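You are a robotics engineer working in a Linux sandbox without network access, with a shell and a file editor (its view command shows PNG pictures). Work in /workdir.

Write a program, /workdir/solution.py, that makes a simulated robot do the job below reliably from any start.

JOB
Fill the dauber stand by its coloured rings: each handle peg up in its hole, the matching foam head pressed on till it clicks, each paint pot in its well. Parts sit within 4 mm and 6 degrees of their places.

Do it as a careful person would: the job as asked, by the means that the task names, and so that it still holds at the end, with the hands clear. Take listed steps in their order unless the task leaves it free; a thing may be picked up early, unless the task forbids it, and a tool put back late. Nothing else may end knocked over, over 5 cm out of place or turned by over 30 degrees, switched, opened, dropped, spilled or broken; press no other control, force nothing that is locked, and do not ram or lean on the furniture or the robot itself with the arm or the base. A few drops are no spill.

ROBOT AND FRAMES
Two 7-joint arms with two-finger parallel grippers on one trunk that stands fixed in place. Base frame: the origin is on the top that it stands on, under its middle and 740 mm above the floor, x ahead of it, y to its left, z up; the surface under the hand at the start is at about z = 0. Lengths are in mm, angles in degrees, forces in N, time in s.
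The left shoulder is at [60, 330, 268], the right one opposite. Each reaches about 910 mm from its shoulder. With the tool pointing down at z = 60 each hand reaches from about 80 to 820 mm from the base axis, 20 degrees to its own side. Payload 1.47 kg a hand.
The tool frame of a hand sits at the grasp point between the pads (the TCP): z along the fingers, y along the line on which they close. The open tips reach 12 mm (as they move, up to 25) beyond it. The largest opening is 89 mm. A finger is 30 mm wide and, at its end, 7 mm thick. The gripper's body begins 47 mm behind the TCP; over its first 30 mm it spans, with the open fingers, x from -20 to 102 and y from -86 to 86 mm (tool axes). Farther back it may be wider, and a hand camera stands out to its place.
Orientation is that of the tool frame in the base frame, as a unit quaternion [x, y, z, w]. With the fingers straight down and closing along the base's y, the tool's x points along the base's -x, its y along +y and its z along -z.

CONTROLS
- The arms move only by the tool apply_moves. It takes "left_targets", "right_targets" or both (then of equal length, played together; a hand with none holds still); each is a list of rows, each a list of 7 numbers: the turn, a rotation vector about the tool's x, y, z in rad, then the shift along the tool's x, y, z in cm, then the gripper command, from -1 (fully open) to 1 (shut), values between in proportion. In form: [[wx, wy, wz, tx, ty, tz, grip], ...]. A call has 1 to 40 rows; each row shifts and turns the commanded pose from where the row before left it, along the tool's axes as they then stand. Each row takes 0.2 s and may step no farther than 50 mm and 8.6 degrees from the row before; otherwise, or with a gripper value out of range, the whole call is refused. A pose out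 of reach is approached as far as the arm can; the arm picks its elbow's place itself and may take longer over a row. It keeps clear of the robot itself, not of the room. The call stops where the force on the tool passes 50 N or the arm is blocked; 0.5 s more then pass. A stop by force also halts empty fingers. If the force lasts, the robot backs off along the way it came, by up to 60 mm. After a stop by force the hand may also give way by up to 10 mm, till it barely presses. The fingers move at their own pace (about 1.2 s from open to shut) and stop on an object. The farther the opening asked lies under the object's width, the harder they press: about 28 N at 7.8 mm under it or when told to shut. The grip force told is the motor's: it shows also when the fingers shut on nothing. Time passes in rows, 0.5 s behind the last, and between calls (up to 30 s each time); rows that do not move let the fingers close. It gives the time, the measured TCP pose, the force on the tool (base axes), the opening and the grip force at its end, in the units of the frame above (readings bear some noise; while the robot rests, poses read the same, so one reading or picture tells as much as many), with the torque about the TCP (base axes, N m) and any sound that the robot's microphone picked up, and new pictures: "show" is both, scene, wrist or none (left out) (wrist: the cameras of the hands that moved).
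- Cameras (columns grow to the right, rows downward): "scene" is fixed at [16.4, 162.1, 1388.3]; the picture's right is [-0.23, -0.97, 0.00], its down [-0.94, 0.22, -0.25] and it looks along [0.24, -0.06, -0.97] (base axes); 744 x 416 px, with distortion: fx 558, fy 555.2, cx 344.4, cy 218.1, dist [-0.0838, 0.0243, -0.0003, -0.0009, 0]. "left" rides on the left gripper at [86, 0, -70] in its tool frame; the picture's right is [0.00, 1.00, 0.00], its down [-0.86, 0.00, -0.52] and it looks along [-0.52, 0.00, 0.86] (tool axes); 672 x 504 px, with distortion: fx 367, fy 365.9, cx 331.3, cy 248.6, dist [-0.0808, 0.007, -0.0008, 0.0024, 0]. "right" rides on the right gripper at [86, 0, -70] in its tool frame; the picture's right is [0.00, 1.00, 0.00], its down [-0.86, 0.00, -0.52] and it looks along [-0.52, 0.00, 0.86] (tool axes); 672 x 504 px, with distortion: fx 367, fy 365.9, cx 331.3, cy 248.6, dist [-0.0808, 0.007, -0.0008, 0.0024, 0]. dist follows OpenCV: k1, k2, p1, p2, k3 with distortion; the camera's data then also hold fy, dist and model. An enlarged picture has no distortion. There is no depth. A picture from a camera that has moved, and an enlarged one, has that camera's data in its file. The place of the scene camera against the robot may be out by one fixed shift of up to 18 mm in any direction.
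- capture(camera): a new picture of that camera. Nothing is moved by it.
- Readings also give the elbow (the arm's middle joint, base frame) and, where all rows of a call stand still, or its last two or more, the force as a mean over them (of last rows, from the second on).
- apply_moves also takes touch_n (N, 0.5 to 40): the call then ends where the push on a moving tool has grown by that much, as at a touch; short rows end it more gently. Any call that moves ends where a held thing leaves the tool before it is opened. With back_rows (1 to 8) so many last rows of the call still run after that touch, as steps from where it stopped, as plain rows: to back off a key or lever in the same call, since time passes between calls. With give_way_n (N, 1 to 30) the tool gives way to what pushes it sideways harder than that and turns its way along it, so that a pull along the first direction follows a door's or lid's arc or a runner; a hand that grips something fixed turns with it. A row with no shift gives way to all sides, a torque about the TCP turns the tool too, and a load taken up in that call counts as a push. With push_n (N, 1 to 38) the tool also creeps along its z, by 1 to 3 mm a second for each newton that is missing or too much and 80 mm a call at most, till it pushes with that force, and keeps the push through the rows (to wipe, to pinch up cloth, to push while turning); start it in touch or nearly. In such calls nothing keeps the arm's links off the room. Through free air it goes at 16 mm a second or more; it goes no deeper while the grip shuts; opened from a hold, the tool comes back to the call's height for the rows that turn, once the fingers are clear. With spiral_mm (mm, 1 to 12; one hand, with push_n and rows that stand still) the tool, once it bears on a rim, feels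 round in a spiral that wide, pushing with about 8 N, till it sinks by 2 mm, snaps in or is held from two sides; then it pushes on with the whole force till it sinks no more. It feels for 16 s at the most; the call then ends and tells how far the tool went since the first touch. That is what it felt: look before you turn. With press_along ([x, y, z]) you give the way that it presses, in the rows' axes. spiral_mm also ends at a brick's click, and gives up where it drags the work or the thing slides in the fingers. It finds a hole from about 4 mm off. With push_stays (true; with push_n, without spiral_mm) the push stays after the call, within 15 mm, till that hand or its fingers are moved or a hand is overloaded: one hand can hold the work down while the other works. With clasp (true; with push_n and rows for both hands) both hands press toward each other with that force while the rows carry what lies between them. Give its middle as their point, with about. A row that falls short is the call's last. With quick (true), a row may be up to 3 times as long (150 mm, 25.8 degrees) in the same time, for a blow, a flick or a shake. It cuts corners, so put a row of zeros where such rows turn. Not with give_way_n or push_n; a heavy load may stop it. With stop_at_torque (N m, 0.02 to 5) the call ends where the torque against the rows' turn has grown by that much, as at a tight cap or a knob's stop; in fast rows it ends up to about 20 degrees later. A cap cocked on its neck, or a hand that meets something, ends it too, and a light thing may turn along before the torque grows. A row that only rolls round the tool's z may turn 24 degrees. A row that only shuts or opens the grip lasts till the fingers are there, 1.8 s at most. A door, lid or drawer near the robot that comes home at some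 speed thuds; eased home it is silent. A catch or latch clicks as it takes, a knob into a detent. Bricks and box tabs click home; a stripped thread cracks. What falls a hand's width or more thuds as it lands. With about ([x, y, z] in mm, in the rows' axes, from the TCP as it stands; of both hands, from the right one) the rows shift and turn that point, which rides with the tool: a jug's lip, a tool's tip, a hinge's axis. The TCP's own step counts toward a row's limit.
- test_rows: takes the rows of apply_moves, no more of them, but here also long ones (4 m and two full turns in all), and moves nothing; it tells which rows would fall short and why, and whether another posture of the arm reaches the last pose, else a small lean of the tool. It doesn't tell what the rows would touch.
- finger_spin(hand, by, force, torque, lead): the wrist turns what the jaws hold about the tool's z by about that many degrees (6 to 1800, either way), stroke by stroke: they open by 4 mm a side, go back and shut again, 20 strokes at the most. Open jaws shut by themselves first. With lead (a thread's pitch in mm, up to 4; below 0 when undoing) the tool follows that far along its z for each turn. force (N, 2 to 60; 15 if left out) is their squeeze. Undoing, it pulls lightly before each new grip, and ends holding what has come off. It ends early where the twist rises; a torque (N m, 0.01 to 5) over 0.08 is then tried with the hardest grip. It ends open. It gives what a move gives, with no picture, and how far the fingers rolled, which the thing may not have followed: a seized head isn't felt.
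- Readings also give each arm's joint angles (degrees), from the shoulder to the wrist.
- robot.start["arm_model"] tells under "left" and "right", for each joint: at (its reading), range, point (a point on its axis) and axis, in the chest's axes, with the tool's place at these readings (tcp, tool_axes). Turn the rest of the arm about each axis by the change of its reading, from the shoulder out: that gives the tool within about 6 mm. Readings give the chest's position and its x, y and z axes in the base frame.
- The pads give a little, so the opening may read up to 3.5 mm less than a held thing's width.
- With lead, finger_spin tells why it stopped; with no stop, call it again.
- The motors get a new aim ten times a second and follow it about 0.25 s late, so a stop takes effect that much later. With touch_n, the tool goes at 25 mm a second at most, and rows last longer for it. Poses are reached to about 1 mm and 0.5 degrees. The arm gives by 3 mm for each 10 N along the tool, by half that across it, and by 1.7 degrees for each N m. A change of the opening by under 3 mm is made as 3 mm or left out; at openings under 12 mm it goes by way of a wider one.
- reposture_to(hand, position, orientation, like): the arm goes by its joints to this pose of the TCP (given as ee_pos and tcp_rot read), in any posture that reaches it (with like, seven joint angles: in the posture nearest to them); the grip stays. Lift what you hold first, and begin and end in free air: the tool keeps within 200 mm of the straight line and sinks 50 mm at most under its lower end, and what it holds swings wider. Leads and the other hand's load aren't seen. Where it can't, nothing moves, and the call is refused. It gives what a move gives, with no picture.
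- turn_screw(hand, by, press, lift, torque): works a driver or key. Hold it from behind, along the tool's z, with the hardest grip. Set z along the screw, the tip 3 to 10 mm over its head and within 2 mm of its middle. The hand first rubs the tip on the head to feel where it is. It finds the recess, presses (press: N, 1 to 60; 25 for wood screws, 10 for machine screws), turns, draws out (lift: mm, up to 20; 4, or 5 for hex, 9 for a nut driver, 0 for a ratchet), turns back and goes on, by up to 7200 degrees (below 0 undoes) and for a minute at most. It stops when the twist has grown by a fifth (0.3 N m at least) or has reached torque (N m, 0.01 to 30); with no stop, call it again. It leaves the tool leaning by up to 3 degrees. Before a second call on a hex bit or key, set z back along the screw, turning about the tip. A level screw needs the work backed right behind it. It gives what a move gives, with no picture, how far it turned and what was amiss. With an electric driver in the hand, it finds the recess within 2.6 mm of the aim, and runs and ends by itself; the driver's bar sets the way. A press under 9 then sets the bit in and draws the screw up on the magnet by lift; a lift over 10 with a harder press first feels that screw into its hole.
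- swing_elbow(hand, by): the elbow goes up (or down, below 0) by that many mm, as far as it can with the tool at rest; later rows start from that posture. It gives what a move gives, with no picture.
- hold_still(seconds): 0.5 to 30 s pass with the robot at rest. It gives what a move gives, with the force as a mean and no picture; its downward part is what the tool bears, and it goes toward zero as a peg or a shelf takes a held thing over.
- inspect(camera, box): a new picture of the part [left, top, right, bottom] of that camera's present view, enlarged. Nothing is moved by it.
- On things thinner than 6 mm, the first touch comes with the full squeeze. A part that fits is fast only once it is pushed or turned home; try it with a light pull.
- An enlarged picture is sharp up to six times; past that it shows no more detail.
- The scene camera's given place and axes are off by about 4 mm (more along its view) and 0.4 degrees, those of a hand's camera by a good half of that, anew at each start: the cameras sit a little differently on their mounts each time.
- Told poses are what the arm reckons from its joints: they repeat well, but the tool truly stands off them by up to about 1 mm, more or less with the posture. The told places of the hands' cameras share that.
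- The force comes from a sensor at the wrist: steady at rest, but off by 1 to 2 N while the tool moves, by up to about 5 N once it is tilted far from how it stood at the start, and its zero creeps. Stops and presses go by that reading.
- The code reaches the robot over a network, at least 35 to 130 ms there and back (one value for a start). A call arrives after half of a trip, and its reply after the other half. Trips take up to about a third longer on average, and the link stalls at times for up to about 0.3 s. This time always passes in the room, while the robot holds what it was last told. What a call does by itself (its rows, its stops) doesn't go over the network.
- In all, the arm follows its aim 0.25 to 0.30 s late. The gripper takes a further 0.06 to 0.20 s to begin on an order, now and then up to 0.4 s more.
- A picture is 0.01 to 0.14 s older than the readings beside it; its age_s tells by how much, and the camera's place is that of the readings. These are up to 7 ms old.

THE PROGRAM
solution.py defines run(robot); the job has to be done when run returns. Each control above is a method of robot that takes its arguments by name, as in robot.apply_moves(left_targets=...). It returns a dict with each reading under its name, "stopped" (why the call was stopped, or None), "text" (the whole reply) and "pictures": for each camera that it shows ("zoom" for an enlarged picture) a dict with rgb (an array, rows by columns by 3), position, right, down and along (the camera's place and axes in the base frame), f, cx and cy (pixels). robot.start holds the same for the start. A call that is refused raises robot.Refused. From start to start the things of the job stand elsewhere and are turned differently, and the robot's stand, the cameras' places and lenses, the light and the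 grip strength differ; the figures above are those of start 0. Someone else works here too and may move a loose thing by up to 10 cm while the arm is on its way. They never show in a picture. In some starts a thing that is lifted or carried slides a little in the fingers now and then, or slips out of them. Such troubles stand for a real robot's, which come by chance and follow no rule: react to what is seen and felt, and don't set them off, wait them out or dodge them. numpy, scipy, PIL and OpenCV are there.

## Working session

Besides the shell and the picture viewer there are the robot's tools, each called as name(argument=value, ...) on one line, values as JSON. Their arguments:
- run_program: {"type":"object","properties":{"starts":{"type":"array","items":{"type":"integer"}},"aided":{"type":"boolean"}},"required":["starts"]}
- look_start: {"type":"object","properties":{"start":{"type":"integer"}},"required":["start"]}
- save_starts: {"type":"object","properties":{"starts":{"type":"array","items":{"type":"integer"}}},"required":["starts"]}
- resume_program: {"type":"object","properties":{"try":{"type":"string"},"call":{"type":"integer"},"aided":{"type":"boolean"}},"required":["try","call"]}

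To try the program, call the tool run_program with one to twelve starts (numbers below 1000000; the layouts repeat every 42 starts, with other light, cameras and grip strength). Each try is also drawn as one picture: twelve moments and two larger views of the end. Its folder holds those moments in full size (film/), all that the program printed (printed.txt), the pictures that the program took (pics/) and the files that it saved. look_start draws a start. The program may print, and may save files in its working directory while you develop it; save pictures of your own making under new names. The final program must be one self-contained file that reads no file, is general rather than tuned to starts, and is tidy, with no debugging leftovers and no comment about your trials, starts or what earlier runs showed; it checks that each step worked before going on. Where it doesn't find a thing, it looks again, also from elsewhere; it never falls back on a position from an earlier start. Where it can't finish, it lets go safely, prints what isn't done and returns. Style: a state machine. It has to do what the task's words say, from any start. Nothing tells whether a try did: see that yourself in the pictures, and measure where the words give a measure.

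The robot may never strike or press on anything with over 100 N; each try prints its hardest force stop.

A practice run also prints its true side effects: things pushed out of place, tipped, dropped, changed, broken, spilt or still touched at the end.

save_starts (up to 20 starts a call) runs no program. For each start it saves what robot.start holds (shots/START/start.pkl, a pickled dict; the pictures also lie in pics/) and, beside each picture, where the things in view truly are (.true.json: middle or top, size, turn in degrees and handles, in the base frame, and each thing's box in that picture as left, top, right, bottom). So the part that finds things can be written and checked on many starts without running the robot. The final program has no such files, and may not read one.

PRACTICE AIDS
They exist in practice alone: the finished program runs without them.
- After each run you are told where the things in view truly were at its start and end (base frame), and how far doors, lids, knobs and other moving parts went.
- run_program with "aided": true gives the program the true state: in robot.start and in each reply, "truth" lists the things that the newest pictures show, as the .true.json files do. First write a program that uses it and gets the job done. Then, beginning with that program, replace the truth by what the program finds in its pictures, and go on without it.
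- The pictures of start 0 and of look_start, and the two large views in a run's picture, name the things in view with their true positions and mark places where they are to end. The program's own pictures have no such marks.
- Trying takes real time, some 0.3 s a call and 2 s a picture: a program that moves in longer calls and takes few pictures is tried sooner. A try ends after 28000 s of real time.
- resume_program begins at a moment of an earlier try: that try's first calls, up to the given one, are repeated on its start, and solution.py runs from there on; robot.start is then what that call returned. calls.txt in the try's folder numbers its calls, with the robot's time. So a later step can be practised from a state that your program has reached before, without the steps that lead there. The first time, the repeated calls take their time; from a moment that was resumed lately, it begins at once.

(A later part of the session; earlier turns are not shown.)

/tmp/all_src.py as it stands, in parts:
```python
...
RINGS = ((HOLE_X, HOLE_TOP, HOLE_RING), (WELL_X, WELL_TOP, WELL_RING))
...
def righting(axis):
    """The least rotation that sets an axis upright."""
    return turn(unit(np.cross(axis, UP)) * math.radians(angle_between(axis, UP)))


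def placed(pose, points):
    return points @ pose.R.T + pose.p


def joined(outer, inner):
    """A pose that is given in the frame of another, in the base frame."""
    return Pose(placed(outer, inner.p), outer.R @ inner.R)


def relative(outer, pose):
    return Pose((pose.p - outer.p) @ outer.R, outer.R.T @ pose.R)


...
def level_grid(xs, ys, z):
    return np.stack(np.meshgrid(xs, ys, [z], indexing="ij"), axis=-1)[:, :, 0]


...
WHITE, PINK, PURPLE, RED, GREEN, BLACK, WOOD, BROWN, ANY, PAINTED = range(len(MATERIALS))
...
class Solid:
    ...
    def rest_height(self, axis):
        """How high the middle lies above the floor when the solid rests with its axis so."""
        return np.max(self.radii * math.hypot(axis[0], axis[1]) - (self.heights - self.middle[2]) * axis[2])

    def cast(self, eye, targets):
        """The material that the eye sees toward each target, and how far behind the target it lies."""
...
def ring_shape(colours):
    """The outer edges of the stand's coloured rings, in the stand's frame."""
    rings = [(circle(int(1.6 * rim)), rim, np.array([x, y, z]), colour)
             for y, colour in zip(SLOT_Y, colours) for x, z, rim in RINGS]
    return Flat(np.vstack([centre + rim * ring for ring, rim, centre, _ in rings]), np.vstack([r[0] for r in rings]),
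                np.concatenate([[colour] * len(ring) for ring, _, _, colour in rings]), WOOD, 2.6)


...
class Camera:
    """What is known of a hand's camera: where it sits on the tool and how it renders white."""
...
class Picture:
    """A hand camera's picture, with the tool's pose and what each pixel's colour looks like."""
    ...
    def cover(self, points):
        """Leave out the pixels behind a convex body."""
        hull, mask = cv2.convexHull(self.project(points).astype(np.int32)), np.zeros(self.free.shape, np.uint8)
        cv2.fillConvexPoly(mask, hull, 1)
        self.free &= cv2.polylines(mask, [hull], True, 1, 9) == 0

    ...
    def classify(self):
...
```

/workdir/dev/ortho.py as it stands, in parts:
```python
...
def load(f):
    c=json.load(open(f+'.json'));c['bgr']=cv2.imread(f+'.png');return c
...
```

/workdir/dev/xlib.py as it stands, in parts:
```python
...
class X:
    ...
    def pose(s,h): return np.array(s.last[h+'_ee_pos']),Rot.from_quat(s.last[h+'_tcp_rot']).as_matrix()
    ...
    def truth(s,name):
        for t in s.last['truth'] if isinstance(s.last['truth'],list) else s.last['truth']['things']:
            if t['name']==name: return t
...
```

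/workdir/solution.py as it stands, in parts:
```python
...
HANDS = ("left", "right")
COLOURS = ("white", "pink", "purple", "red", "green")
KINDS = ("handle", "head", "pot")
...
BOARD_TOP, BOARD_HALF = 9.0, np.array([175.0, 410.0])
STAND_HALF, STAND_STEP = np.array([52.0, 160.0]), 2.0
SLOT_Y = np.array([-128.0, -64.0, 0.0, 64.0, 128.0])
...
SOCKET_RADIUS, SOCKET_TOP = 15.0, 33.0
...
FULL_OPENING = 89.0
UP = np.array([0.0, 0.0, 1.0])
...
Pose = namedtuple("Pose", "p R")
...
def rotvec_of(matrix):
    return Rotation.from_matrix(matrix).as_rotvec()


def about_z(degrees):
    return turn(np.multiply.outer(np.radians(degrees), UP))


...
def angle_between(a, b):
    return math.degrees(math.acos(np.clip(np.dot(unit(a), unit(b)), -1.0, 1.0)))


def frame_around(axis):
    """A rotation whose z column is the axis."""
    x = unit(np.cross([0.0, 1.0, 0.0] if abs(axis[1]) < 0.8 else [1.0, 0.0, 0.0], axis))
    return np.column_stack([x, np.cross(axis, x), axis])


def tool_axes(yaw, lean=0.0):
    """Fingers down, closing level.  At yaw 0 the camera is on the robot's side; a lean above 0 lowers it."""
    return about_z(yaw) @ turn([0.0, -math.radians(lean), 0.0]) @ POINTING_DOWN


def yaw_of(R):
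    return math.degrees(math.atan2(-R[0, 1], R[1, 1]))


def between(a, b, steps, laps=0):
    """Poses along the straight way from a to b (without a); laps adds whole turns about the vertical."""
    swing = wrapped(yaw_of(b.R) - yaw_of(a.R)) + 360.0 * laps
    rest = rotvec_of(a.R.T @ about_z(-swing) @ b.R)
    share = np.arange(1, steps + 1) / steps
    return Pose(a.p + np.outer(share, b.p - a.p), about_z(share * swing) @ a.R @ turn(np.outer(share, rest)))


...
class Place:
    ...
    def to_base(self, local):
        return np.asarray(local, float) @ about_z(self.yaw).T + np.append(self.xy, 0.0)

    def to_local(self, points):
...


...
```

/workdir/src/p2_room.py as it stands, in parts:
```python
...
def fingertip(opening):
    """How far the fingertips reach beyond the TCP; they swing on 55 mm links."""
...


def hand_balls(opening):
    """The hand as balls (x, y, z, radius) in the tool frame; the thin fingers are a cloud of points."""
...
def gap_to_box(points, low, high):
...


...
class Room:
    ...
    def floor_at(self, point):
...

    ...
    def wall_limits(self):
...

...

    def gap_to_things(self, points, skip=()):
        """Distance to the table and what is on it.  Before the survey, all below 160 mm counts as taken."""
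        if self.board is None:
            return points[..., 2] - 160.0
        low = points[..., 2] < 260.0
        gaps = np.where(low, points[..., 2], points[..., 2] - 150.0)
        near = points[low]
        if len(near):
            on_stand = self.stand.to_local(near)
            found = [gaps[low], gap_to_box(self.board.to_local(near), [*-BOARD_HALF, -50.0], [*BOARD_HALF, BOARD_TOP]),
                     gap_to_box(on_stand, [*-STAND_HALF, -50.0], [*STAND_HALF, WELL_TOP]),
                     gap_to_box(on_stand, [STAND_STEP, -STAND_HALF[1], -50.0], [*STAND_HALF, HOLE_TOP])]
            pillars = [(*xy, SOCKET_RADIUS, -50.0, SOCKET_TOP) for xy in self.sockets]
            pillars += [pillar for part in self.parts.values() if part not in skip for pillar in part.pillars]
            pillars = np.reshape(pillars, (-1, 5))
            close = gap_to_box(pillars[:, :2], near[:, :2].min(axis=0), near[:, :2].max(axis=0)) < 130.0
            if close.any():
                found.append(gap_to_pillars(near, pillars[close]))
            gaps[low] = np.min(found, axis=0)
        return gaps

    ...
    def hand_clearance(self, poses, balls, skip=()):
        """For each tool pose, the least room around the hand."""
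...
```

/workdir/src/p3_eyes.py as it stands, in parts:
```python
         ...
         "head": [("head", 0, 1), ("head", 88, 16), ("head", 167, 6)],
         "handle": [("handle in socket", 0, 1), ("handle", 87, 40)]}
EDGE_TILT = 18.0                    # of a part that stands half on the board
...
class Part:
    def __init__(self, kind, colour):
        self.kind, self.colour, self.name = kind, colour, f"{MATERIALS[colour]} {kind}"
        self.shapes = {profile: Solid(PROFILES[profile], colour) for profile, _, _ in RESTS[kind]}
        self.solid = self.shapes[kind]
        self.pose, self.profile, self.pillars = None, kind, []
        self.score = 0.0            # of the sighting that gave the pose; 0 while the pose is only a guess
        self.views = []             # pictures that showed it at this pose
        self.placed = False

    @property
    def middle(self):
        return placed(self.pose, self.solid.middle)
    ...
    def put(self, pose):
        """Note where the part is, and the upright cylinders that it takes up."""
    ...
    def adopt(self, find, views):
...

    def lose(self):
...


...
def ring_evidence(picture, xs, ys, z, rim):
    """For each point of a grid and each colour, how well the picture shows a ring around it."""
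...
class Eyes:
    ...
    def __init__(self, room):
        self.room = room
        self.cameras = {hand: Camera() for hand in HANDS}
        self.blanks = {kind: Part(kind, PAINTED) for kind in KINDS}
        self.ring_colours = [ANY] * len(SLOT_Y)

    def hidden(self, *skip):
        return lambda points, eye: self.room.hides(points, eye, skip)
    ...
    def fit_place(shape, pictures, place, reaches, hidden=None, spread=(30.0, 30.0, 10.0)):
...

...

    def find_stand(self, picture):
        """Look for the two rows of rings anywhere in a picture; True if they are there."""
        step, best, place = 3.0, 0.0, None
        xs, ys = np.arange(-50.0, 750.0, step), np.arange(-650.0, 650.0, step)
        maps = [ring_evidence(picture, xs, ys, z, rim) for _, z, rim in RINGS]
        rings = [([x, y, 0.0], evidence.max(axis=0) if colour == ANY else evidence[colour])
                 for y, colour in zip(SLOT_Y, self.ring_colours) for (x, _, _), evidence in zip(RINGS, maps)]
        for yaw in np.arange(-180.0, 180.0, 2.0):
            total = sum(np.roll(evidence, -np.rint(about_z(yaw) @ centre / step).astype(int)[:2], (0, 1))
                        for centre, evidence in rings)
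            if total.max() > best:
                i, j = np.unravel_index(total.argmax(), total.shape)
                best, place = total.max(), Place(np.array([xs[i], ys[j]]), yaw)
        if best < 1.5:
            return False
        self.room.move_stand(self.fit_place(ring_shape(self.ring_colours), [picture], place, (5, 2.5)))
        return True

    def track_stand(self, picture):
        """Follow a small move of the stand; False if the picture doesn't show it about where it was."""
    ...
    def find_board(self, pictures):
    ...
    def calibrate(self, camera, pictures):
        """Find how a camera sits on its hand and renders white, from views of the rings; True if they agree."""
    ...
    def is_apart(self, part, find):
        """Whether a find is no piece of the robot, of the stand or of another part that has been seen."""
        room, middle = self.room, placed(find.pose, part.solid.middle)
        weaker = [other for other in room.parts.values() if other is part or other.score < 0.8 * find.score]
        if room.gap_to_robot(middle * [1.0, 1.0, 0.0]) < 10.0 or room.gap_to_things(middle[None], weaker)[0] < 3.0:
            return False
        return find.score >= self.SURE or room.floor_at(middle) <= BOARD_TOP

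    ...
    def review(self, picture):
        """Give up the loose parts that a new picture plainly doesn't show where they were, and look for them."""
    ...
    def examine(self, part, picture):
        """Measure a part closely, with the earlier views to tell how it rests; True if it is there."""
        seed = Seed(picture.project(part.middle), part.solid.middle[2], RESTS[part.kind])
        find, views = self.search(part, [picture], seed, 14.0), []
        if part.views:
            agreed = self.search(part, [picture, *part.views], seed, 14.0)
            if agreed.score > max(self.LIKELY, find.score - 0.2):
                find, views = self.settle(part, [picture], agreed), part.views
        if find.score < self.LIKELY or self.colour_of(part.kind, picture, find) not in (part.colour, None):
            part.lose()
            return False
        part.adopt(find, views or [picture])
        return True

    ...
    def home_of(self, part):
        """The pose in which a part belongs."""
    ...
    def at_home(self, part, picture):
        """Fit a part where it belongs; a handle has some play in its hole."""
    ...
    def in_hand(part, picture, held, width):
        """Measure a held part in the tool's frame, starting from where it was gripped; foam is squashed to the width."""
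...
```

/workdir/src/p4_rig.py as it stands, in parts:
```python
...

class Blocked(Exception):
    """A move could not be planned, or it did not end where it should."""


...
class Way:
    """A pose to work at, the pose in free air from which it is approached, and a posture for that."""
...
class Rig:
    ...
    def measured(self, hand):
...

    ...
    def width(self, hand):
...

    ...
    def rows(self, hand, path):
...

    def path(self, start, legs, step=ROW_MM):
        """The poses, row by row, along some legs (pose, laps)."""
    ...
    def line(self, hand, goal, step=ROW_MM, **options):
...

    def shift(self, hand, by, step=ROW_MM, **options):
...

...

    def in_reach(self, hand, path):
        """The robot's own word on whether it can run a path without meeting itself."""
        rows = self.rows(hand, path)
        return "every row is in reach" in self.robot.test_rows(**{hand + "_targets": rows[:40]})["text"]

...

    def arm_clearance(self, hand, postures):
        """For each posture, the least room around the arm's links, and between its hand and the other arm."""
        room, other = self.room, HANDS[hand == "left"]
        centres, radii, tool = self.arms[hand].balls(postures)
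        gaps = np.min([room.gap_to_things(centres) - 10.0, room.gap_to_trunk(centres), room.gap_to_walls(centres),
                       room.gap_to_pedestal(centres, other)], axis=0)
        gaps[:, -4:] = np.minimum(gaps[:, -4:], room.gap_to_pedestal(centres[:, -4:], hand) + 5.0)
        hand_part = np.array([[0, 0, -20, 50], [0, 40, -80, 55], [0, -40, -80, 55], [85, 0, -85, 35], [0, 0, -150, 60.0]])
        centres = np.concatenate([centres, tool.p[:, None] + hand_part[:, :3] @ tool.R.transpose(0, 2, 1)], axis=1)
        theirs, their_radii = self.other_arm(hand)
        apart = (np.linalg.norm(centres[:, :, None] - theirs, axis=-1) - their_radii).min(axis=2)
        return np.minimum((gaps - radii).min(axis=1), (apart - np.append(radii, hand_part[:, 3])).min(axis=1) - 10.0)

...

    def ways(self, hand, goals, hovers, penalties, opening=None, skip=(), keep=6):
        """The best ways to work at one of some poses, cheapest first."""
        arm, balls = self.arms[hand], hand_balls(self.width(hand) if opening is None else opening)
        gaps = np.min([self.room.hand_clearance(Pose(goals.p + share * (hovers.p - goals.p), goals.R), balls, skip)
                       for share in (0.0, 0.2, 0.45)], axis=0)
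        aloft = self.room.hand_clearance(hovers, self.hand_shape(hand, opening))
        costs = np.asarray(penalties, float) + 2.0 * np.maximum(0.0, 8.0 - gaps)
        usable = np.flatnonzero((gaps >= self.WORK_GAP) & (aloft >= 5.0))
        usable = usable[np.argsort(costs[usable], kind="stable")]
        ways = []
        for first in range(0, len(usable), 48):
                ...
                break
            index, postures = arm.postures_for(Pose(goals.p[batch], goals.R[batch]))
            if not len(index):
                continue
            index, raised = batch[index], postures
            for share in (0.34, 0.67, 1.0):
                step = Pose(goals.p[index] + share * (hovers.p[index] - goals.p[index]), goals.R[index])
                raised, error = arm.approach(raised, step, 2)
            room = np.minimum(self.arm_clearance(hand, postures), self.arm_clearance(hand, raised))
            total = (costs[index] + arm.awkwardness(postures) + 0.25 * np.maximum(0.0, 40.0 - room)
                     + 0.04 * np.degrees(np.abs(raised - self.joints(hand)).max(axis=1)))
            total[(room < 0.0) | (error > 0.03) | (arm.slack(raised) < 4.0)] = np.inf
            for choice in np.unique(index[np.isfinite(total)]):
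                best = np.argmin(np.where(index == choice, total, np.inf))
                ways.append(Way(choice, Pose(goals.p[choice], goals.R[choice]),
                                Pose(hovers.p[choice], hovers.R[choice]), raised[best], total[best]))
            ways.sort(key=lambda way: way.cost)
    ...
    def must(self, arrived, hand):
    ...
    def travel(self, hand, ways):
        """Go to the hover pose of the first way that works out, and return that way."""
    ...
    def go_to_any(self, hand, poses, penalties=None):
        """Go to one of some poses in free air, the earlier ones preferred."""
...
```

```bash
cd /workdir; python - <<'E'
p='src/p3_eyes.py'; s=open(p).read()
s=s.replace('''    def find_stand(self, picture):
        """Look for the two rows of rings anywhere in a picture; True if they are there."""''','''    def find_stand(self, pictures):
        """Look for the two rows of rings anywhere in some pictures; True if they are there."""''')
s=s.replace("maps = [ring_evidence(picture, xs, ys, z, rim) for _, z, rim in RINGS]","maps = [sum(ring_evidence(picture, xs, ys, z, rim) for picture in pictures) for _, z, rim in RINGS]")
s=s.replace("self.fit_place(ring_shape(self.ring_colours), [picture], place, (5, 2.5))","self.fit_place(ring_shape(self.ring_colours), pictures, place, (5, 2.5))")
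s=s.replace('''        self.ring_colours = [ANY] * len(SLOT_Y)
''','''        self.ring_colours = [ANY] * len(SLOT_Y)
        self.phantoms = []          # where a part was thought to be, and wasn't
''')
s=s.replace('''        return find.score >= self.SURE or room.floor_at(middle) <= BOARD_TOP''','''        doubtful = room.floor_at(middle) > BOARD_TOP or any(math.dist(middle, spot) < 20.0 for spot in self.phantoms)
        return find.score >= self.SURE or not doubtful''')
s=s.replace('''(part.colour, None):
            part.lose()''','''(part.colour, None):
            self.phantoms.append(part.middle)
            part.lose()''')
open(p,'w').write(s)

p='src/p2_room.py'; s=open(p).read()
s=s.replace('''            pillars = [(*xy, SOCKET_RADIUS, -50.0, SOCKET_TOP) for xy in self.sockets]
            pillars += [pillar for part in self.parts.values() if part not in skip for pillar in part.pillars]
            pillars = np.reshape(pillars, (-1, 5))
''','''            pillars = self.pillars(skip)
''')
s=s.replace('''    def gap_to_things(self''','''    def pillars(self, skip):
        """The upright cylinders that the parts and the empty sockets take up."""
        pillars = [(*xy, SOCKET_RADIUS, -50.0, SOCKET_TOP) for xy in self.sockets]
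        pillars += [pillar for part in self.parts.values() if part not in skip for pillar in part.pillars]
        return np.reshape(pillars, (-1, 5))

    def free_spots(self, skip):
        """Spots on the board, and the level distance from each to the nearest thing."""
        xs, ys = (np.arange(35.0 - half, half - 34.0, 35.0) for half in BOARD_HALF)
        spots = self.board.to_base(level_grid(xs, ys, BOARD_TOP).reshape(-1, 3))
        gaps = gap_to_box(self.stand.to_local(spots)[:, :2], -STAND_HALF, STAND_HALF)
        for x, y, radius, _, _ in self.pillars(skip):
            gaps = np.minimum(gaps, np.hypot(spots[:, 0] - x, spots[:, 1] - y) - radius)
        return spots, gaps

    def gap_to_things(self''')
open(p,'w').write(s)

p='src/p4_rig.py'; s=open(p).read()
s=s.replace('''class Blocked(Exception):
    """A move could not be planned, or it did not end where it should."""''','''class Setback(Exception):
    """A step could not be planned, or it did not end as it should."""''').replace("Blocked","Setback")
s=s.replace('''    def in_reach(self''','''    def photograph(self, hand):
        """The hand camera's picture data, taken at rest."""
        self.shift(hand, np.zeros(3), show="wrist")
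        self.aim[hand] = self.measured(hand)
        return self.reading["pictures"][hand]

    def in_reach(self''')
s=s.replace('''    def arm_clearance(self, hand, postures):
        """For each posture, the least room around the arm's links, and between its hand and the other arm."""''','''    def arm_clearance(self, hand, postures, alone=False):
        """For each posture, the least room around the arm's links, and (unless alone) to the other arm."""''')
s=s.replace('''        hand_part = np.array(''','''        if alone:
            return (gaps - radii).min(axis=1)
        hand_part = np.array(''')
s=s.replace('''    def ways(self, hand, goals, hovers, penalties, opening=None, skip=(), keep=6):
        """The best ways to work at one of some poses, cheapest first."""
        arm, balls = self.arms[hand], hand_balls(self.width(hand) if opening is None else opening)''','''    def ways(self, hand, goals, hovers, penalties, opening, skip=(), alone=False, keep=6):
        """The best ways to work at one of some poses, cheapest first."""
        if not len(goals.p):
            return []
        arm, balls = self.arms[hand], hand_balls(opening)''')
s=s.replace("room = np.minimum(self.arm_clearance(hand, postures), self.arm_clearance(hand, raised))","room = np.minimum(self.arm_clearance(hand, postures, alone), self.arm_clearance(hand, raised, alone))")
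open(p,'w').write(s)
E
cat > src/p5_plan.py <<'E'


# ---------------------------------------------------------------------------------------- taking and putting

# Where on its axis a part is gripped; the openings for reaching round it, for holding it, and the least and most that
# the fingers read on it; how far above its place it is lined up; the force with which it is pushed home.
Grip = namedtuple("Grip", "height wide tight least most hover push")
GRIPS = {"handle": Grip(83.0, 36.0, 12.2, 14.0, 22.0, 44.0, 5.0),
         "head": Grip(25.0, 56.0, 32.0, 32.9, 43.0, 35.0, 14.0),
         "pot": Grip(32.0, 50.0, 26.0, 30.0, 37.0, 32.0, 5.0)}


class Errand(Enum):
    """Where a part is brought: to its place, or aside to be taken anew, standing or laid on its side."""
    HOME = auto()
    STANDING = auto()
    LYING = auto()

    @property
    def tilt(self):
        return 89.0 if self is Errand.LYING else 0.0


Plan = namedtuple("Plan", "cost hand pitch errand")     # the pitch is the tool's lean against the part's axis


class Planner:
    """Chooses the hand, the grip and the errand for a part."""
    YAWS = np.arange(0.0, 360.0, 15.0)
    LEANS = (0, 12, -12, 24, -24, 35, -35, 45, -45, 55, -55, 62, -62)
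    PAD = np.array([0.0, 0.0, 10.0])    # the middle of the pads, in the tool's frame
    STANDOFF = 70.0                     # from a grip back to the pose from which the part is measured

    def __init__(self, rig, eyes):
        self.rig, self.room, self.eyes = rig, rig.room, eyes

    def grasps(self, part, pitch):
        """Tool poses that take a part at a pitch, and their hover poses.  A low part is taken by the pads' corner."""
        grip = GRIPS[part.kind]
        R = (frame_around(part.axis) if part.tilt > 5.0 else np.eye(3)) @ tool_axes(self.YAWS, pitch)
        R = R[(R[:, 2, 2] < -math.cos(math.radians(63.0))) & (np.abs(R[:, 2, 1]) < 0.24)]
        centre = placed(part.pose, grip.height * UP)
        depth = centre[2] - (part.middle[2] - part.solid.rest_height(part.axis)) - 3.0
        to_corner = np.outer(np.sign(R[:, 2, 0]), [-15.0, 0.0, 0.0]) + fingertip(grip.least) * UP - self.PAD
        sinks = -(to_corner * R[:, 2]).sum(axis=1)
        share = np.clip(1.0 - (depth - np.abs(R[:, 2, 1]) * (grip.wide / 2 + 7.0)) / sinks, 0.0, 0.7)
        p = centre - np.einsum("nij,nj->ni", R, self.PAD + share[:, None] * to_corner)
        back = UP if part.profile == "handle in socket" else -R[:, :, 2]
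        return Pose(p, R), Pose(p + self.STANDOFF * back, R)

    def pick_ways(self, hand, part, pitch, alone=False):
        goals, hovers = self.grasps(part, pitch)
        penalties = 20.0 * np.abs(goals.R[:, 2, 1]) + 25.0 * (1.0 + goals.R[:, 2, 2])
        return self.rig.ways(hand, goals, hovers, penalties, GRIPS[part.kind].wide, [part], alone)

    def floors(self, part, errand):
        """The spots on which an errand may end, with their penalties."""
        home = self.eyes.home_of(part).p
        if errand is Errand.HOME:
            return home[None], np.zeros(1)
        if part.kind == "handle":
            spots = np.array([[*xy, BOARD_TOP] for xy in self.room.sockets]).reshape(-1, 3)
            return spots, 0.02 * np.linalg.norm(spots - home, axis=1)
        spots, gaps = self.room.free_spots([part])
        detours = np.linalg.norm(spots - home, axis=1) + np.linalg.norm(spots - part.middle, axis=1)
        penalties = 0.25 * np.maximum(0.0, 110.0 - gaps) + 0.02 * detours
        best = [index for index in np.argsort(penalties)[:12] if gaps[index] > 45.0]
        return spots[best], penalties[best]

    @staticmethod
    def setting(part, held, R, floor):
        """The tool's pose at which a held part rests on a spot."""
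        middle = floor + part.solid.rest_height(R @ held.R[:, 2]) * UP
        return Pose(middle - R @ placed(held, part.solid.middle), R)

    def place_ways(self, hand, part, held, errand, alone=False):
        axis, grip = held.R[:, 2], GRIPS[part.kind]
        pitch = math.degrees(math.atan2(-axis[0], -axis[2]))
        R = tool_axes(0.0, pitch - math.copysign(errand.tilt, pitch))
        if not errand.tilt:
            R = righting(R @ axis) @ R
        floors, penalties = self.floors(part, errand)
        goals = [self.setting(part, held, spin @ R, floor) for floor in floors for spin in about_z(self.YAWS)]
        goals = Pose(np.reshape([goal.p for goal in goals], (-1, 3)), np.array([goal.R for goal in goals]))
        hovers = Pose(goals.p + grip.hover * UP, goals.R)
        return self.rig.ways(hand, goals, hovers, np.repeat(penalties, len(self.YAWS)), grip.wide, [part], alone)

    def errands(self, part):
        """What may be done with a part as it rests, the most direct first, with the leans to put it down at."""
        if part.kind == "handle" or part.tilt < 5.0:
            yield Errand.HOME, self.LEANS[:5] if part.tilt < 5.0 else self.LEANS
        yield Errand.STANDING, self.LEANS
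        if part.tilt > 120.0:
            yield Errand.LYING, self.LEANS[1:]

    def plan(self, part, hands):
        for errand, leans in self.errands(part):
            for hand in hands:
                plans = []
                for lean in leans:
                    pitch = lean + math.copysign(errand.tilt, lean)
                    penalty = 0.3 * abs(lean) if part.tilt < 45.0 else 0.0
                    if plans and min(plan.cost for plan in plans) < penalty + 8.0:
                        break
                    picks = self.pick_ways(hand, part, pitch, alone=True)
                    puts = picks and self.place_ways(hand, part, relative(picks[0].goal, part.pose), errand, alone=True)
                    if puts:
                        plans.append(Plan(picks[0].cost + puts[0].cost + penalty, hand, pitch, errand))
                if plans:
                    return min(plans, key=lambda plan: plan.cost)
        raise Setback(f"no hand can get at the {part.name}")
E
cat > src/p6_job.py <<'E'


# ---------------------------------------------------------------------------------------- the job

class State(Enum):
    SURVEY = auto()         # find the stand and the board
    SWEEP = auto()          # calibrate the cameras on the stand's rings, and look for the parts
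    CHOOSE = auto()         # the next part: handles, then heads, then pots
    SEARCH = auto()         # look for a missing part from more sides
    APPROACH = auto()       # hover at the part and measure it
    GRASP = auto()
    CARRY = auto()
    ALIGN = auto()          # measure the part in the hand against its place
    INSERT = auto()
    RELEASE = auto()        # let go and see that the part stays
    RECOVER = auto()
    INSPECT = auto()        # look over the filled stand
    FINISH = auto()
    DONE = auto()


class Job:
    SETBACKS = 8                # after so many, a part is given up
    TURNS = 14                  # and after so many turns
    SURVEY_Y = {"right": (-220.0, -100.0, -340.0), "left": (220.0, 100.0, 160.0)}

    def __init__(self, robot):
        self.rig = Rig(robot)
        self.room = self.rig.room
        self.room.parts = {(kind, colour): Part(kind, colour) for kind in KINDS for colour in range(len(COLOURS))}
        self.eyes = Eyes(self.room)
        self.planner = Planner(self.rig, self.eyes)
        self.hand, self.parked = "right", set()
        self.pictures = []                      # of the survey and the sweep
        self.surveyed = False
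        self.inspections = 0
        self.setbacks, self.turns = Counter(), Counter()    # by part; under None, of the survey
        self.part = self.plan = self.way = None
        self.held = None                        # the part's pose in the tool's frame, while it is held
        self.errand, self.misfits = None, 0

    def run(self):
        state = State.SURVEY
        while state is not State.DONE:
            state = self.step(state)

    def step(self, state):
        try:
            return getattr(self, state.name.lower())()
        except Setback as setback:
            print(f"{state.name.lower()}: {setback}")
            return State.DONE if state is State.FINISH else State.RECOVER

    # -- looking and making room

    def look(self):
        hand, rig = self.hand, self.rig
        data = rig.photograph(hand)
        return Picture(data, self.eyes.cameras[hand], rig.measured(hand).p, rig.width(hand))

    def view(self, target, yaw, distance=300.0, slants=(22.0, 35.0, 10.0)):
        """A picture of a target, from as near to a side as the arm can get."""
        mount, poses, penalties = self.eyes.cameras[self.hand].mount, [], []
        for rank, slant in enumerate(slants):
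            for aside in (0, 20, -20, 40, -40, 70, -70, 110, -110, 180):
                R = tool_axes(yaw + aside, slant - Camera.TILT)
                poses.append(Pose(target - R @ (mount.p + distance * mount.R[:, 2]), R))
                penalties.append(0.25 * abs(aside) + 3.0 * rank)
        self.rig.go_to_any(self.hand, poses, penalties)
        return self.look()

    def views(self, targets, distance=300.0):
        """Pictures of those (target, yaw) that can be had, each by the hand on its side."""
        for target, yaw in targets:
            try:
                self.use(self.hands_for(target)[0])
                self.rig.opening[self.hand] = FULL_OPENING
                yield self.view(target, yaw, distance)
            except Setback as setback:
                print(f"a view is left out: {setback}")

    def vantages(self, hand):
        """Targets that cover a hand's half of the table: its end of the board, and the strip by the robot."""
        side = 1.0 if hand == "left" else -1.0
        end = np.append(self.room.board.xy + [0.0, side * 300.0], 30.0)
        return [(end, 180.0), (end, 180.0 - side * 110.0), (np.array([80.0, side * 140.0, 30.0]), 180.0)]

    def hands_for(self, point):
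        """Both hands, the one that suits a point better first."""
        y = point[1] + (70.0 if self.hand == "left" else -70.0)
        return HANDS if y > 0 else HANDS[::-1]

    def park(self, hand):
        rig, (_, wall) = self.rig, self.room.wall_limits()
        ys = (min(wall - 165.0, 560.0), wall - 215.0) if hand == "left" else (-560.0, -500.0)
        poses = [Pose(np.array([x, y, 320.0]), tool_axes(yaw)) for y in ys for x in (330.0, 380.0)
                 for yaw in range(0, 360, 45)]
        rig.opening[hand] = FULL_OPENING
        rig.go_to_any(hand, poses, np.arange(len(poses)) // 8)
        self.parked.add(hand)

    def use(self, hand):
        other = HANDS[hand == "left"]
        if other not in self.parked:
            self.park(other)
        self.parked.discard(hand)
        self.hand = hand

    # -- getting to know the table

    def survey(self):
        """Each hand looks down from high above its half; the right one then makes room for the left."""
        self.pictures = []
        for hand in HANDS[::-1]:
            if hand == "left" or self.setbacks[None]:
                self.use(hand)
            y = self.SURVEY_Y[hand][self.setbacks[None] % 3]
            self.rig.go_to_any(hand, [Pose(np.array([400.0, y + aside, z]), tool_axes(180.0, -14.0))
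                                      for aside in (0.0, -50.0, -100.0) for z in (350.0, 320.0)])
            self.pictures.append(self.look())
        if not self.eyes.find_stand(self.pictures):
            raise Setback("the stand is not in view")
        self.eyes.find_board(self.pictures)
        return State.SWEEP

    def sweep(self):
        for hand, yaws in (("left", (180.0, 110.0, 40.0)), ("right", (180.0, 250.0, 320.0))):
            self.use(hand)
            middle = np.append(self.room.stand.xy, 40.0)
            pictures = [self.view(middle, yaw, 290.0, (20.0, 28.0)) for yaw in yaws]
            if not self.eyes.calibrate(self.eyes.cameras[hand], pictures):
                raise Setback("the views of the stand's rings don't agree")
            self.pictures += [*pictures, *self.views(self.vantages(hand))]
            for picture in self.pictures:
                picture.classify()
            self.eyes.find_board(self.pictures)
        self.eyes.scan(self.pictures)
        self.pictures, self.surveyed = [], True
        return State.CHOOSE

    def is_due(self, part):
        """Whether a part is still to be placed and can be."""
        if part.placed or self.setbacks[part] >= self.SETBACKS or self.turns[part] >= self.TURNS:
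            return False
        handle = self.room.parts["handle", part.colour]
        return part.kind != "head" or handle.placed or self.is_due(handle)

    def choose(self):
        due = [part for part in self.room.parts.values() if self.is_due(part)]
        if not due:
            self.part = None
            return State.INSPECT

        def rank(part):
            turn_of_kind = KINDS.index(part.kind)
            if not part.score:      # a part whose place is unknown could be in the way of any other
                return (-1 if self.setbacks[part] < 2 else turn_of_kind), self.setbacks[part], 0, 0.0
            distance = math.dist(part.middle, self.rig.aim[self.hand].p)
            return turn_of_kind, self.setbacks[part], self.hands_for(part.middle)[0] != self.hand, distance

        self.part = min(due, key=rank)
        self.turns[self.part] += 1
        return State.APPROACH if self.part.score else State.SEARCH

    def search(self):
        """Look where the part was last, then all over the table, from other sides each time."""
        part, turn_by = self.part, 75.0 * self.setbacks[self.part]
        targets = [] if part.pose is None else [(np.append(part.middle[:2], 30.0), yaw) for yaw in (180.0, 70.0, 290.0)]
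        for hand in (self.hand, HANDS[self.hand == "left"]):
            side = 1.0 if hand == "left" else -1.0
            spots = ((90.0, 110.0), (90.0, 380.0), (-110.0, 380.0), (-170.0, 130.0))
            targets += [(np.append(self.room.board.xy + [x, side * y], 30.0), 200.0) for x, y in spots]
            targets += [(np.array([60.0, side * y, 30.0]), 200.0) for y in (130.0, 480.0)]
        for picture in self.views([(target, yaw + turn_by) for target, yaw in targets], 260.0):
            self.eyes.review(picture)
            if part.score or self.is_home(part, picture, Eyes.SURE):
                return State.CHOOSE
        raise Setback(f"the {part.name} is nowhere to be seen")

    def is_home(self, part, picture, least):
        """Whether a picture shows a part in its place; a head counts only once it has clicked."""
        find, share = self.eyes.at_home(part, picture)
        if share > 0.4 and find.score >= least and (part.kind != "head" or part.clicked):
            part.adopt(find, [])
            part.placed = True
        return part.placed

    # -- one part

    def approach(self):
        part, rig, grip = self.part, self.rig, GRIPS[self.part.kind]
        self.plan = self.planner.plan(part, self.hands_for(part.middle))
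        self.use(self.plan.hand)
        rig.opening[self.hand] = grip.wide
        way = rig.travel(self.hand, self.planner.pick_ways(self.hand, part, self.plan.pitch))
        planned_for, picture = part.axis, self.look()
        there = self.eyes.examine(part, picture)
        self.eyes.review(picture)
        if not there:
            print(f"the {part.name} is not where it was seen")
        if not there or angle_between(part.axis, planned_for) > 10.0:
            return State.CHOOSE
        goals, hovers = self.planner.grasps(part, self.plan.pitch)
        if not len(goals.p):
            return State.CHOOSE
        same = np.argmax((goals.R * way.goal.R).sum(axis=(1, 2)))
        goal, hover = (Pose(poses.p[same], poses.R[same]) for poses in (goals, hovers))
        gaps = self.room.hand_clearance(between(hover, goal, 5), hand_balls(grip.wide), [part])
        if math.dist(goal.p, way.goal.p) > 15.0 or gaps.min() < 0.5:
            return State.CHOOSE
        self.way = Way(way.choice, goal, hover, way.posture, way.cost)
        return State.GRASP

    def holds(self):
        grip = GRIPS[self.part.kind]
        return grip.least < self.rig.width(self.hand) < grip.most

    def grasp(self):
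        part, rig, hand, grip = self.part, self.rig, self.hand, GRIPS[self.part.kind]
        rig.must(rig.line(hand, self.way.hover), hand)
        reached = rig.line(hand, self.way.goal, touch_n=6.0)
        if reached:
            rig.grip(hand, grip.tight)
        if not (reached and self.holds()):
            rig.grip(hand, grip.wide)
            rig.line(hand, self.way.hover)
            part.views = []
            raise Setback(f"the fingers {'missed' if reached else 'met something above'} the {part.name}")
        gripped = relative(rig.measured(hand), part.pose)
        R = frame_around(gripped.R[:, 2] * [1.0, 0.0, 1.0])     # the pads centre the part and set it straight
        self.note_held(Pose(placed(gripped, grip.height * UP) * [1.0, 0.0, 1.0] - grip.height * R[:, 2], R))
        if part.profile == "handle in socket":
            self.room.sockets.append(part.pose.p[:2])
        part.profile, part.pillars, part.views = part.kind, [], []
        self.errand, self.misfits = self.plan.errand, 0
        rig.must(rig.line(hand, self.way.hover, 20.0), hand)
        return State.CARRY

    def note_held(self, held):
        self.held = held
        self.rig.load[self.hand] = None if held is None else np.array(
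            [[*placed(held, height * UP), radius] for height, radius in self.part.balls()])

    def carry(self):
        if not self.holds():
            raise Setback(f"the {self.part.name} has slipped out")
        ways = self.planner.place_ways(self.hand, self.part, self.held, self.errand)
        self.way = self.rig.travel(self.hand, ways)
        return State.ALIGN

    def align(self):
        part, rig, hand = self.part, self.rig, self.hand
        floor = joined(self.way.goal, self.held)
        floor = placed(floor, part.solid.middle) - part.solid.rest_height(floor.R[:, 2]) * UP
        for _ in range(3):
            picture = self.look()
            if not self.holds():
                raise Setback(f"the {part.name} has slipped out")
            find = self.eyes.in_hand(part, picture, self.held, rig.width(hand))
            if find.score >= Eyes.LIKELY:
                self.note_held(find.pose)
            now = joined(picture.tool, self.held)
            if self.errand is Errand.HOME:
                picture.cover(placed(now, part.solid.rim_points))
                if not self.sees_place(picture):
                    return self.find_stand_again()
                floor = self.eyes.home_of(part).p
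            R = picture.tool.R if self.errand.tilt else righting(now.R[:, 2]) @ picture.tool.R
            goal = self.planner.setting(part, self.held, R, floor)
            hover = Pose(goal.p + GRIPS[part.kind].hover * UP, R)
            off = math.dist(hover.p, picture.tool.p)
            if off > 25.0:
                raise Setback(f"the {part.name} is far from where it was brought")
            self.way = Way(self.way.choice, goal, hover, self.way.posture, self.way.cost)
            rig.must(rig.line(hand, hover), hand)
            if off < 4.0:
                break
        return State.INSERT

    def sees_place(self, picture):
        """Measure the stand, and for a head its peg; False if they aren't about where they were."""
        if not self.eyes.track_stand(picture):
            return False
        if self.part.kind == "head":
            handle = self.room.parts["handle", self.part.colour]
            find, _ = self.eyes.at_home(handle, picture)
            if find.score >= Eyes.LIKELY:
                handle.put(find.pose)
        return True

    def find_stand_again(self):
        picture = self.view(np.append(self.room.stand.xy, 40.0), yaw_of(self.rig.aim[self.hand].R), 340.0)
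        self.eyes.find_stand([picture])
        raise Setback("the stand was not where it had been")

    def shortfall(self):
        """How far the held part still is above where it should rest."""
        return self.rig.measured(self.hand).p[2] - self.way.goal.p[2]

    def is_seated(self):
        if self.part.kind == "head" and self.errand is Errand.HOME:
            self.part.clicked = any("snap" in sound or "click" in sound for sound in self.rig.heard)
            return self.part.clicked
        return self.shortfall() < (3.5 if self.errand is Errand.HOME else 7.0)

    def insert(self):
        part, rig, hand, goal = self.part, self.rig, self.hand, self.way.goal
        push = GRIPS[part.kind].push if self.errand is Errand.HOME else 4.0
        rig.heard.clear()
        rig.line(hand, Pose(goal.p - 6.0 * UP, goal.R), 5.0, touch_n=push)
        if self.holds() and not self.is_seated() and (self.errand is Errand.HOME or part.kind == "handle"):
            rig.feel_for_hole(hand, 1.7 * push)
        if self.is_seated():
            return State.RELEASE
        self.misfits += 1
        short = self.shortfall()
        rig.line(hand, self.way.hover, 15.0)
        raise Setback(f"the {part.name} stopped {short:.0f} mm short")

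    def release(self):
        part, rig, hand = self.part, self.rig, self.hand
        part.put(joined(rig.measured(hand), self.held))
        rig.grip(hand, GRIPS[part.kind].wide)
        self.note_held(None)
        rig.must(rig.shift(hand, 60.0 * UP, 20.0), hand)
        picture = self.look()
        if self.errand is Errand.HOME:
            if not self.is_home(part, picture, Eyes.GONE):
                part.lose()
                raise Setback(f"the {part.name} is not in its place")
        else:
            if part.kind == "handle":
                self.room.sockets = [xy for xy in self.room.sockets if math.dist(xy, part.pose.p[:2]) > SOCKET_RADIUS]
            self.eyes.examine(part, picture)
        return State.CHOOSE

    def recover(self):
        """Count the setback, and take up the work at a step that fits how things now stand."""
        self.setbacks[self.part] += 1
        if self.part is None:
            return State.SURVEY if not self.surveyed and self.setbacks[None] < 5 else State.FINISH
        if self.held is None:
            return State.CHOOSE
        if not self.holds():
            below = joined(self.rig.measured(self.hand), self.held)
            self.part.put(Pose(np.append(below.p[:2], self.room.floor_at(below.p)), np.eye(3)))
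            self.part.lose()
            self.note_held(None)
            return State.CHOOSE
        if self.setbacks[self.part] > self.SETBACKS + 1:
            return State.FINISH
        if self.errand is Errand.HOME and (self.misfits != 1 and self.setbacks[self.part] % 2 == 0
                                           or self.setbacks[self.part] >= self.SETBACKS):
            self.errand = Errand.STANDING
        return State.CARRY

    # -- the end

    def inspect(self):
        """See from two sides that all that was placed still is."""
        self.inspections += 1
        middle = np.append(self.room.stand.xy, 70.0)
        pictures = [self.view(middle, yaw, 300.0, (35.0, 22.0)) for yaw in (0.0, 120.0 if self.hand == "left" else 240.0)]
        if not any(self.eyes.track_stand(picture) for picture in pictures):
            self.eyes.find_stand(pictures)
        for part in self.room.parts.values():
            sightings = [self.eyes.at_home(part, picture) for picture in pictures] if part.placed else []
            scores = [find.score for find, share in sightings if share > 0.6]
            if scores and max(scores) < Eyes.GONE:
                print(f"the {part.name} is no longer in its place")
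                part.lose()
        undone = any(self.is_due(part) for part in self.room.parts.values())
        return State.CHOOSE if undone and self.inspections < 3 else State.FINISH

    def finish(self):
        rig, hand = self.rig, self.hand
        undone = [part.name for part in self.room.parts.values() if not part.placed]
        print("Not done: " + ", ".join(undone) if undone else "The stand is filled.")
        if self.held is not None:
            rig.shift(hand, -rig.aim[hand].p[2] * UP, touch_n=4.0)
            rig.grip(hand, GRIPS[self.part.kind].wide)
            self.note_held(None)
            rig.shift(hand, 80.0 * UP)
        self.park(hand)
        return State.DONE


def run(robot):
    Job(robot).run()
E
python - <<'E'
p='/workdir/src/p4_rig.py'; s=open(p).read()
s=s.replace('''    def photograph(self''','''    def feel_for_hole(self, hand, force):
        """Bearing on a rim, feel round for the hole below and push in."""
        still = self.rows(hand, self.path(self.aim[hand], [(self.aim[hand], 0)]))
        self.call("apply_moves", **{hand + "_targets": 2 * still}, push_n=force, spiral_mm=4.0,
                  press_along=(-UP @ self.aim[hand].R).tolist())
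        self.aim[hand] = self.measured(hand)

    def photograph(self''')
open(p,'w').write(s)
p='/workdir/src/p3_eyes.py'; s=open(p).read()
s=s.replace("        self.placed = False\n\n    @property","        self.placed = False\n        self.clicked = False        # of a head: it was heard to snap onto its peg\n\n    @property")
open(p,'w').write(s)
E
cat > dev/trace.py <<'E'


# ---- development trace (not part of the final program)
import time as _time, traceback as _tb
def run(robot):
    np.set_printoptions(precision=1,suppress=True,linewidth=200)
    F=open('trace.txt','w'); truth={}; n=[0]
    def log(*a): print(*a,file=F); F.flush()
    job=Job(robot); rig,eyes,room=job.rig,job.eyes,job.room
    def err(part,pose=None):
        name=f"{COLOURS[part.colour]} "+{'handle':'dauber handle','head':'foam head','pot':'paint pot'}[part.kind] if part.colour<5 else ''
        t=truth.get(name); pose=pose or part.pose
        if pose is None: return 'nopose'
        m=placed(pose,part.solid.middle); s=f"{m} tilt {angle_between(pose.R[:,2],UP):.1f}"
        return s+(f" ERR {m-t['centre']} /{t['tilt']}" if t else '')
    call0=rig.call
    def call(control,**k):
        r=call0(control,**k)
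        for t in r.get('truth',[]) or []: truth[t['name']]=t
        h=job.hand; notes=[l for l in r['text'].splitlines() if l.startswith(('heard','note','spiral'))]
        if r['stopped'] or notes or control!='apply_moves' or 'push_n' in k:
            log('    call',control,{a:b for a,b in k.items() if 'targets' not in a and a not in('position','orientation','like')},'t',r['time'],'stopped:',r['stopped'],notes,'z',rig.measured(h).p,'w',rig.width(h),'F',r[h+'_ft_force'])
            if 'push_n' in k: log('      ',r['text'][:300].replace('\n',' | '))
        return r
    rig.call=call
    ph0=rig.photograph
    def ph(h):
        a=rig.aim[h]; d=ph0(h); n[0]+=1; m=rig.measured(h)
        log(f"    pic {n[0]} {h} tcp {m.p.tolist()} w {rig.width(h)} yaw {yaw_of(m.R):.0f} lean {math.degrees(math.asin(-m.R[2,0])):.0f} track {np.linalg.norm(a.p-m.p):.1f} {np.degrees(np.linalg.norm(rotvec_of(a.R.T@m.R))):.2f}"); return d
    rig.photograph=ph
    def wrap(o,name,f):
        g=getattr(o,name)
        def w(*a,**k):
            r=g(*a,**k); log('   ',name,f(r,*a)); return r
        setattr(o,name,w)
    wrap(eyes,'examine',lambda r,p,pic:f"{r} {p.score:.2f} {p.profile} v{len(p.views)} {err(p)}")
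    wrap(eyes,'in_hand',lambda r,p,pic,held,w:f"{r.score:.2f} foot {r.pose.p} was {held.p} axis {np.degrees(r.pose.R[:2,2])} was {np.degrees(held.R[:2,2])} {err(p,joined(pic.tool,r.pose))}")
    wrap(eyes,'at_home',lambda r,p,pic:f"{p.name} {r[0].score:.2f} share {r[1]:.2f} {err(p,r[0].pose)}")
    wrap(eyes,'track_stand',lambda r,pic:f"{r} {room.stand.xy.round(2).tolist()} {room.stand.yaw:.2f}")
    wrap(eyes,'calibrate',lambda r,c,pics:f"{r} {room.stand.xy.round(2).tolist()} {room.stand.yaw:.2f} mount {c.mount.p.round(3).tolist()} {np.degrees(rotvec_of(c.told_mount.R.T@c.mount.R)).round(4).tolist()} cast {c.cast.round(4).tolist()} board {room.board.xy.round(1).tolist()}")
    wrap(job.planner,'plan',lambda r,p,h:f"{r.hand} pitch {r.pitch} {r.errand.name} cost {r.cost:.0f}")
    sc0=eyes.scan; known={}
    def scan(pics):
        sc0(pics)
        for p in room.parts.values():
            k=(round(p.score,2),None if p.pose is None else tuple(p.middle.round()))
            if known.get(p)!=k and not p.placed and (p is not job.part or len(pics)>1 or not known.get(p,(0,))[0]): log('      seen',p.name,f"{p.score:.2f} v{len(p.views)}",err(p))
            known[p]=k
    eyes.scan=scan
    st0=job.step
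    def step(s):
        t=_time.process_time(); log(s.name,job.part.name if job.part else '',f"t {rig.reading['time']}")
        try: r=st0(s)
        except Exception: log(_tb.format_exc()); raise
        if r is State.RECOVER: log('  !! SETBACK')
        if _time.process_time()-t>6: log(f'    cpu {_time.process_time()-t:.0f}')
        return r
    job.step=step
    import builtins
    def pr(*a): log('  >>',*a); builtins.print(*a)
    globals()['print']=pr
    job.run(); log('END',rig.reading['time'],'cpu',_time.process_time())
E
cat > build.sh <<'E'
#!/bin/sh
cd /workdir; if [ "$1" = final ]; then cat src/p*.py > solution.py; else cat src/p*.py dev/trace.py > solution.py; fi; python -m py_compile solution.py; python -m pyflakes solution.py 2>/dev/null | head
E
chmod +x build.sh; ./build.sh; grep -n spiral dev/e*.py dev/xlib.py | cut -c1-250; cat runs/008_start0/calls.txt | tail -5 | cut -c1-300
```

```text
dev/e4.py:40:        r=x.call('apply_moves',right_targets=z*5,push_n=28,**({'spiral_mm':4} if v==2 else {})); x.rep('right',*x.cmd['right'],r); x.cmd['right']=x.pose('right'); print(r.keys())
36 56.5 s apply_moves
37 56.6 s capture
38 58.7 s apply_moves
39 59.6 s apply_moves
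40 59.7 s capture
```

run_program(starts=[0], aided=true)

```text
start 0: the program crashed; ended at 0 s after 0 calls; force stops 0; side effects: none; picture: runs/010_start0/film.png
truly, at the start (base frame, mm): white dauber handle middle [337.0, 298.0, 57.0], turned -90.0 degrees; white paint pot middle [344.0, -321.0, 32.0], turned 101.0 degrees; pink dauber handle middle [255.0, 298.0, 57.0], turned -90.0 degrees; pink paint pot middle [488.0, 209.0, 32.0], turned 148.0 degrees; purple dauber handle middle [337.0, 374.0, 57.0], turned -90.0 degrees; purple paint pot middle [409.0, -41.0, 32.0], turned -35.0 degrees; red dauber handle middle [255.0, 450.0, 57.0], turned -90.0 degrees; red paint pot middle [392.0, 402.0, 32.0], turned 179.0 degrees; green dauber handle middle [255.0, 374.0, 57.0], turned -90.0 degrees; green paint pot middle [461.0, -178.0, 32.0], turned 162.0 degrees; white foam head middle [229.0, -316.0, 30.0], turned -81.0 degrees; pink foam head middle [337.0, -214.0, 30.0], turned -90.0 degrees; purple foam head middle [160.0, -196.0, 21.0], turned -32.0 degrees; red foam head middle [212.0, -82.0, 30.0], turned -170.0 degrees; green foam head middle [312.0, -118.0, 30.0], turned 2.0 degrees; dauber stand middle [318.0, 80.0, 29.0], turned -90.0 degrees
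truly, at the end (base frame, mm): white dauber handle middle [337.0, 298.0, 57.0], turned -90.0 degrees; white paint pot middle [344.0, -321.0, 32.0], turned 101.0 degrees; pink dauber handle middle [255.0, 298.0, 57.0], turned -90.0 degrees; pink paint pot middle [488.0, 209.0, 32.0], turned 148.0 degrees; purple dauber handle middle [337.0, 374.0, 57.0], turned -90.0 degrees; purple paint pot middle [409.0, -41.0, 32.0], turned -35.0 degrees; red dauber handle middle [255.0, 450.0, 57.0], turned -90.0 degrees; red paint pot middle [392.0, 402.0, 32.0], turned 179.0 degrees; green dauber handle middle [255.0, 374.0, 57.0], turned -90.0 degrees; green paint pot middle [461.0, -178.0, 32.0], turned 162.0 degrees; white foam head middle [229.0, -316.0, 30.0], turned -81.0 degrees; pink foam head middle [337.0, -214.0, 30.0], turned -90.0 degrees; purple foam head middle [160.0, -196.0, 21.0], turned -32.0 degrees; red foam head middle [212.0, -82.0, 30.0], turned -170.0 degrees; green foam head middle [312.0, -118.0, 30.0], turned 2.0 degrees; dauber stand middle [318.0, 80.0, 29.0], turned -90.0 degrees
Traceback (most recent call last):
  File "solution.py", line 1997, in run
    job.run(); log('END',rig.reading['time'],'cpu',_time.process_time())
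    ~~~~~~~^^
  File "solution.py", line 1591, in run
    state = self.step(state)
  File "solution.py", line 1987, in step
    t=_time.process_time(); log(s.name,job.part.name if job.part else '',f"t {rig.reading['time']}")
                            ~~~^^^^^^^^^^^^^^^^^^^^^^^^^^^^^^^^^^^^^^^^^^^^^^^^^^^^^^^^^^^^^^^^^^^^^
  File "solution.py", line 1943, in log
    def log(*a): print(*a,file=F); F.flush()
                 ~~~~~^^^^^^^^^^^
TypeError: run.<locals>.pr() got an unexpected keyword argument 'file'
```

```bash
cd /workdir; sed -i "s/def log(\*a): print(\*a,file=F); F.flush()/def log(*a): F.write(' '.join(map(str,a))+'\\\\n'); F.flush()/" dev/trace.py; grep -n "def log" dev/trace.py; ./build.sh; wc -l solution.py; cat > dev/fake2.py <<'E'
# smoke test: start of the job on the kinematic stand-in with stored pictures
E
```

```text
8:    def log(*a): F.write(' '.join(map(str,a))+'\n'); F.flush()
1997 solution.py
```

run_program(starts=[0], aided=true)

```text
start 0: the program ran to its end; ended at 579 s after 339 calls; force stops 0; side effects: none; picture: runs/011_start0/film.png
truly, at the start (base frame, mm): white dauber handle middle [337.0, 298.0, 57.0], turned -90.0 degrees; white paint pot middle [344.0, -321.0, 32.0], turned 101.0 degrees; pink dauber handle middle [255.0, 298.0, 57.0], turned -90.0 degrees; pink paint pot middle [488.0, 209.0, 32.0], turned 148.0 degrees; purple dauber handle middle [337.0, 374.0, 57.0], turned -90.0 degrees; purple paint pot middle [409.0, -41.0, 32.0], turned -35.0 degrees; red dauber handle middle [255.0, 450.0, 57.0], turned -90.0 degrees; red paint pot middle [392.0, 402.0, 32.0], turned 179.0 degrees; green dauber handle middle [255.0, 374.0, 57.0], turned -90.0 degrees; green paint pot middle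 [461.0, -178.0, 32.0], turned 162.0 degrees; white foam head middle [229.0, -316.0, 30.0], turned -81.0 degrees; pink foam head middle [337.0, -214.0, 30.0], turned -90.0 degrees; purple foam head middle [160.0, -196.0, 21.0], turned -32.0 degrees; red foam head middle [212.0, -82.0, 30.0], turned -170.0 degrees; green foam head middle [312.0, -118.0, 30.0], turned 2.0 degrees; dauber stand middle [318.0, 80.0, 29.0], turned -90.0 degrees
truly, at the end (base frame, mm): white paint pot middle [290.0, 212.0, 38.0], turned -97.0 degrees; pink dauber handle middle [343.0, 146.0, 65.0], turned -77.0 degrees; pink paint pot middle [288.0, 148.0, 38.0], turned -106.0 degrees; purple dauber handle middle [341.0, 82.0, 65.0], turned -107.0 degrees; purple paint pot middle [285.0, 84.0, 38.0], turned 142.0 degrees; red dauber handle middle [338.0, 18.0, 65.0], turned -106.0 degrees; red paint pot middle [283.0, 20.0, 38.0], turned 104.0 degrees; green dauber handle middle [336.0, -46.0, 65.0], turned -76.0 degrees; green paint pot middle [281.0, -44.0, 38.0], turned -135.0 degrees; white foam head middle [345.0, 210.0, 124.0], turned 141.0 degrees; pink foam head middle [343.0, 146.0, 124.0], turned 59.0 degrees; purple foam head middle [340.0, 82.0, 124.0], turned -140.0 degrees; red foam head middle [338.0, 18.0, 124.0], turned 174.0 degrees; green foam head middle [336.0, -46.0, 124.0], turned 1.0 degrees; lilac t-shirt middle [165.0, -636.0, 32.0], its own corners (two of the hem, then the upper outer ends) [[119.0, -633.0, 2.0], [164.0, -650.0, 1.0], [214.0, -714.0, 1.0], [155.0, -529.0, 4.0]], the middle of its top edge [216.0, -610.0, 2.0], 21% lying open
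survey: no way for the left hand
The stand is filled.
```

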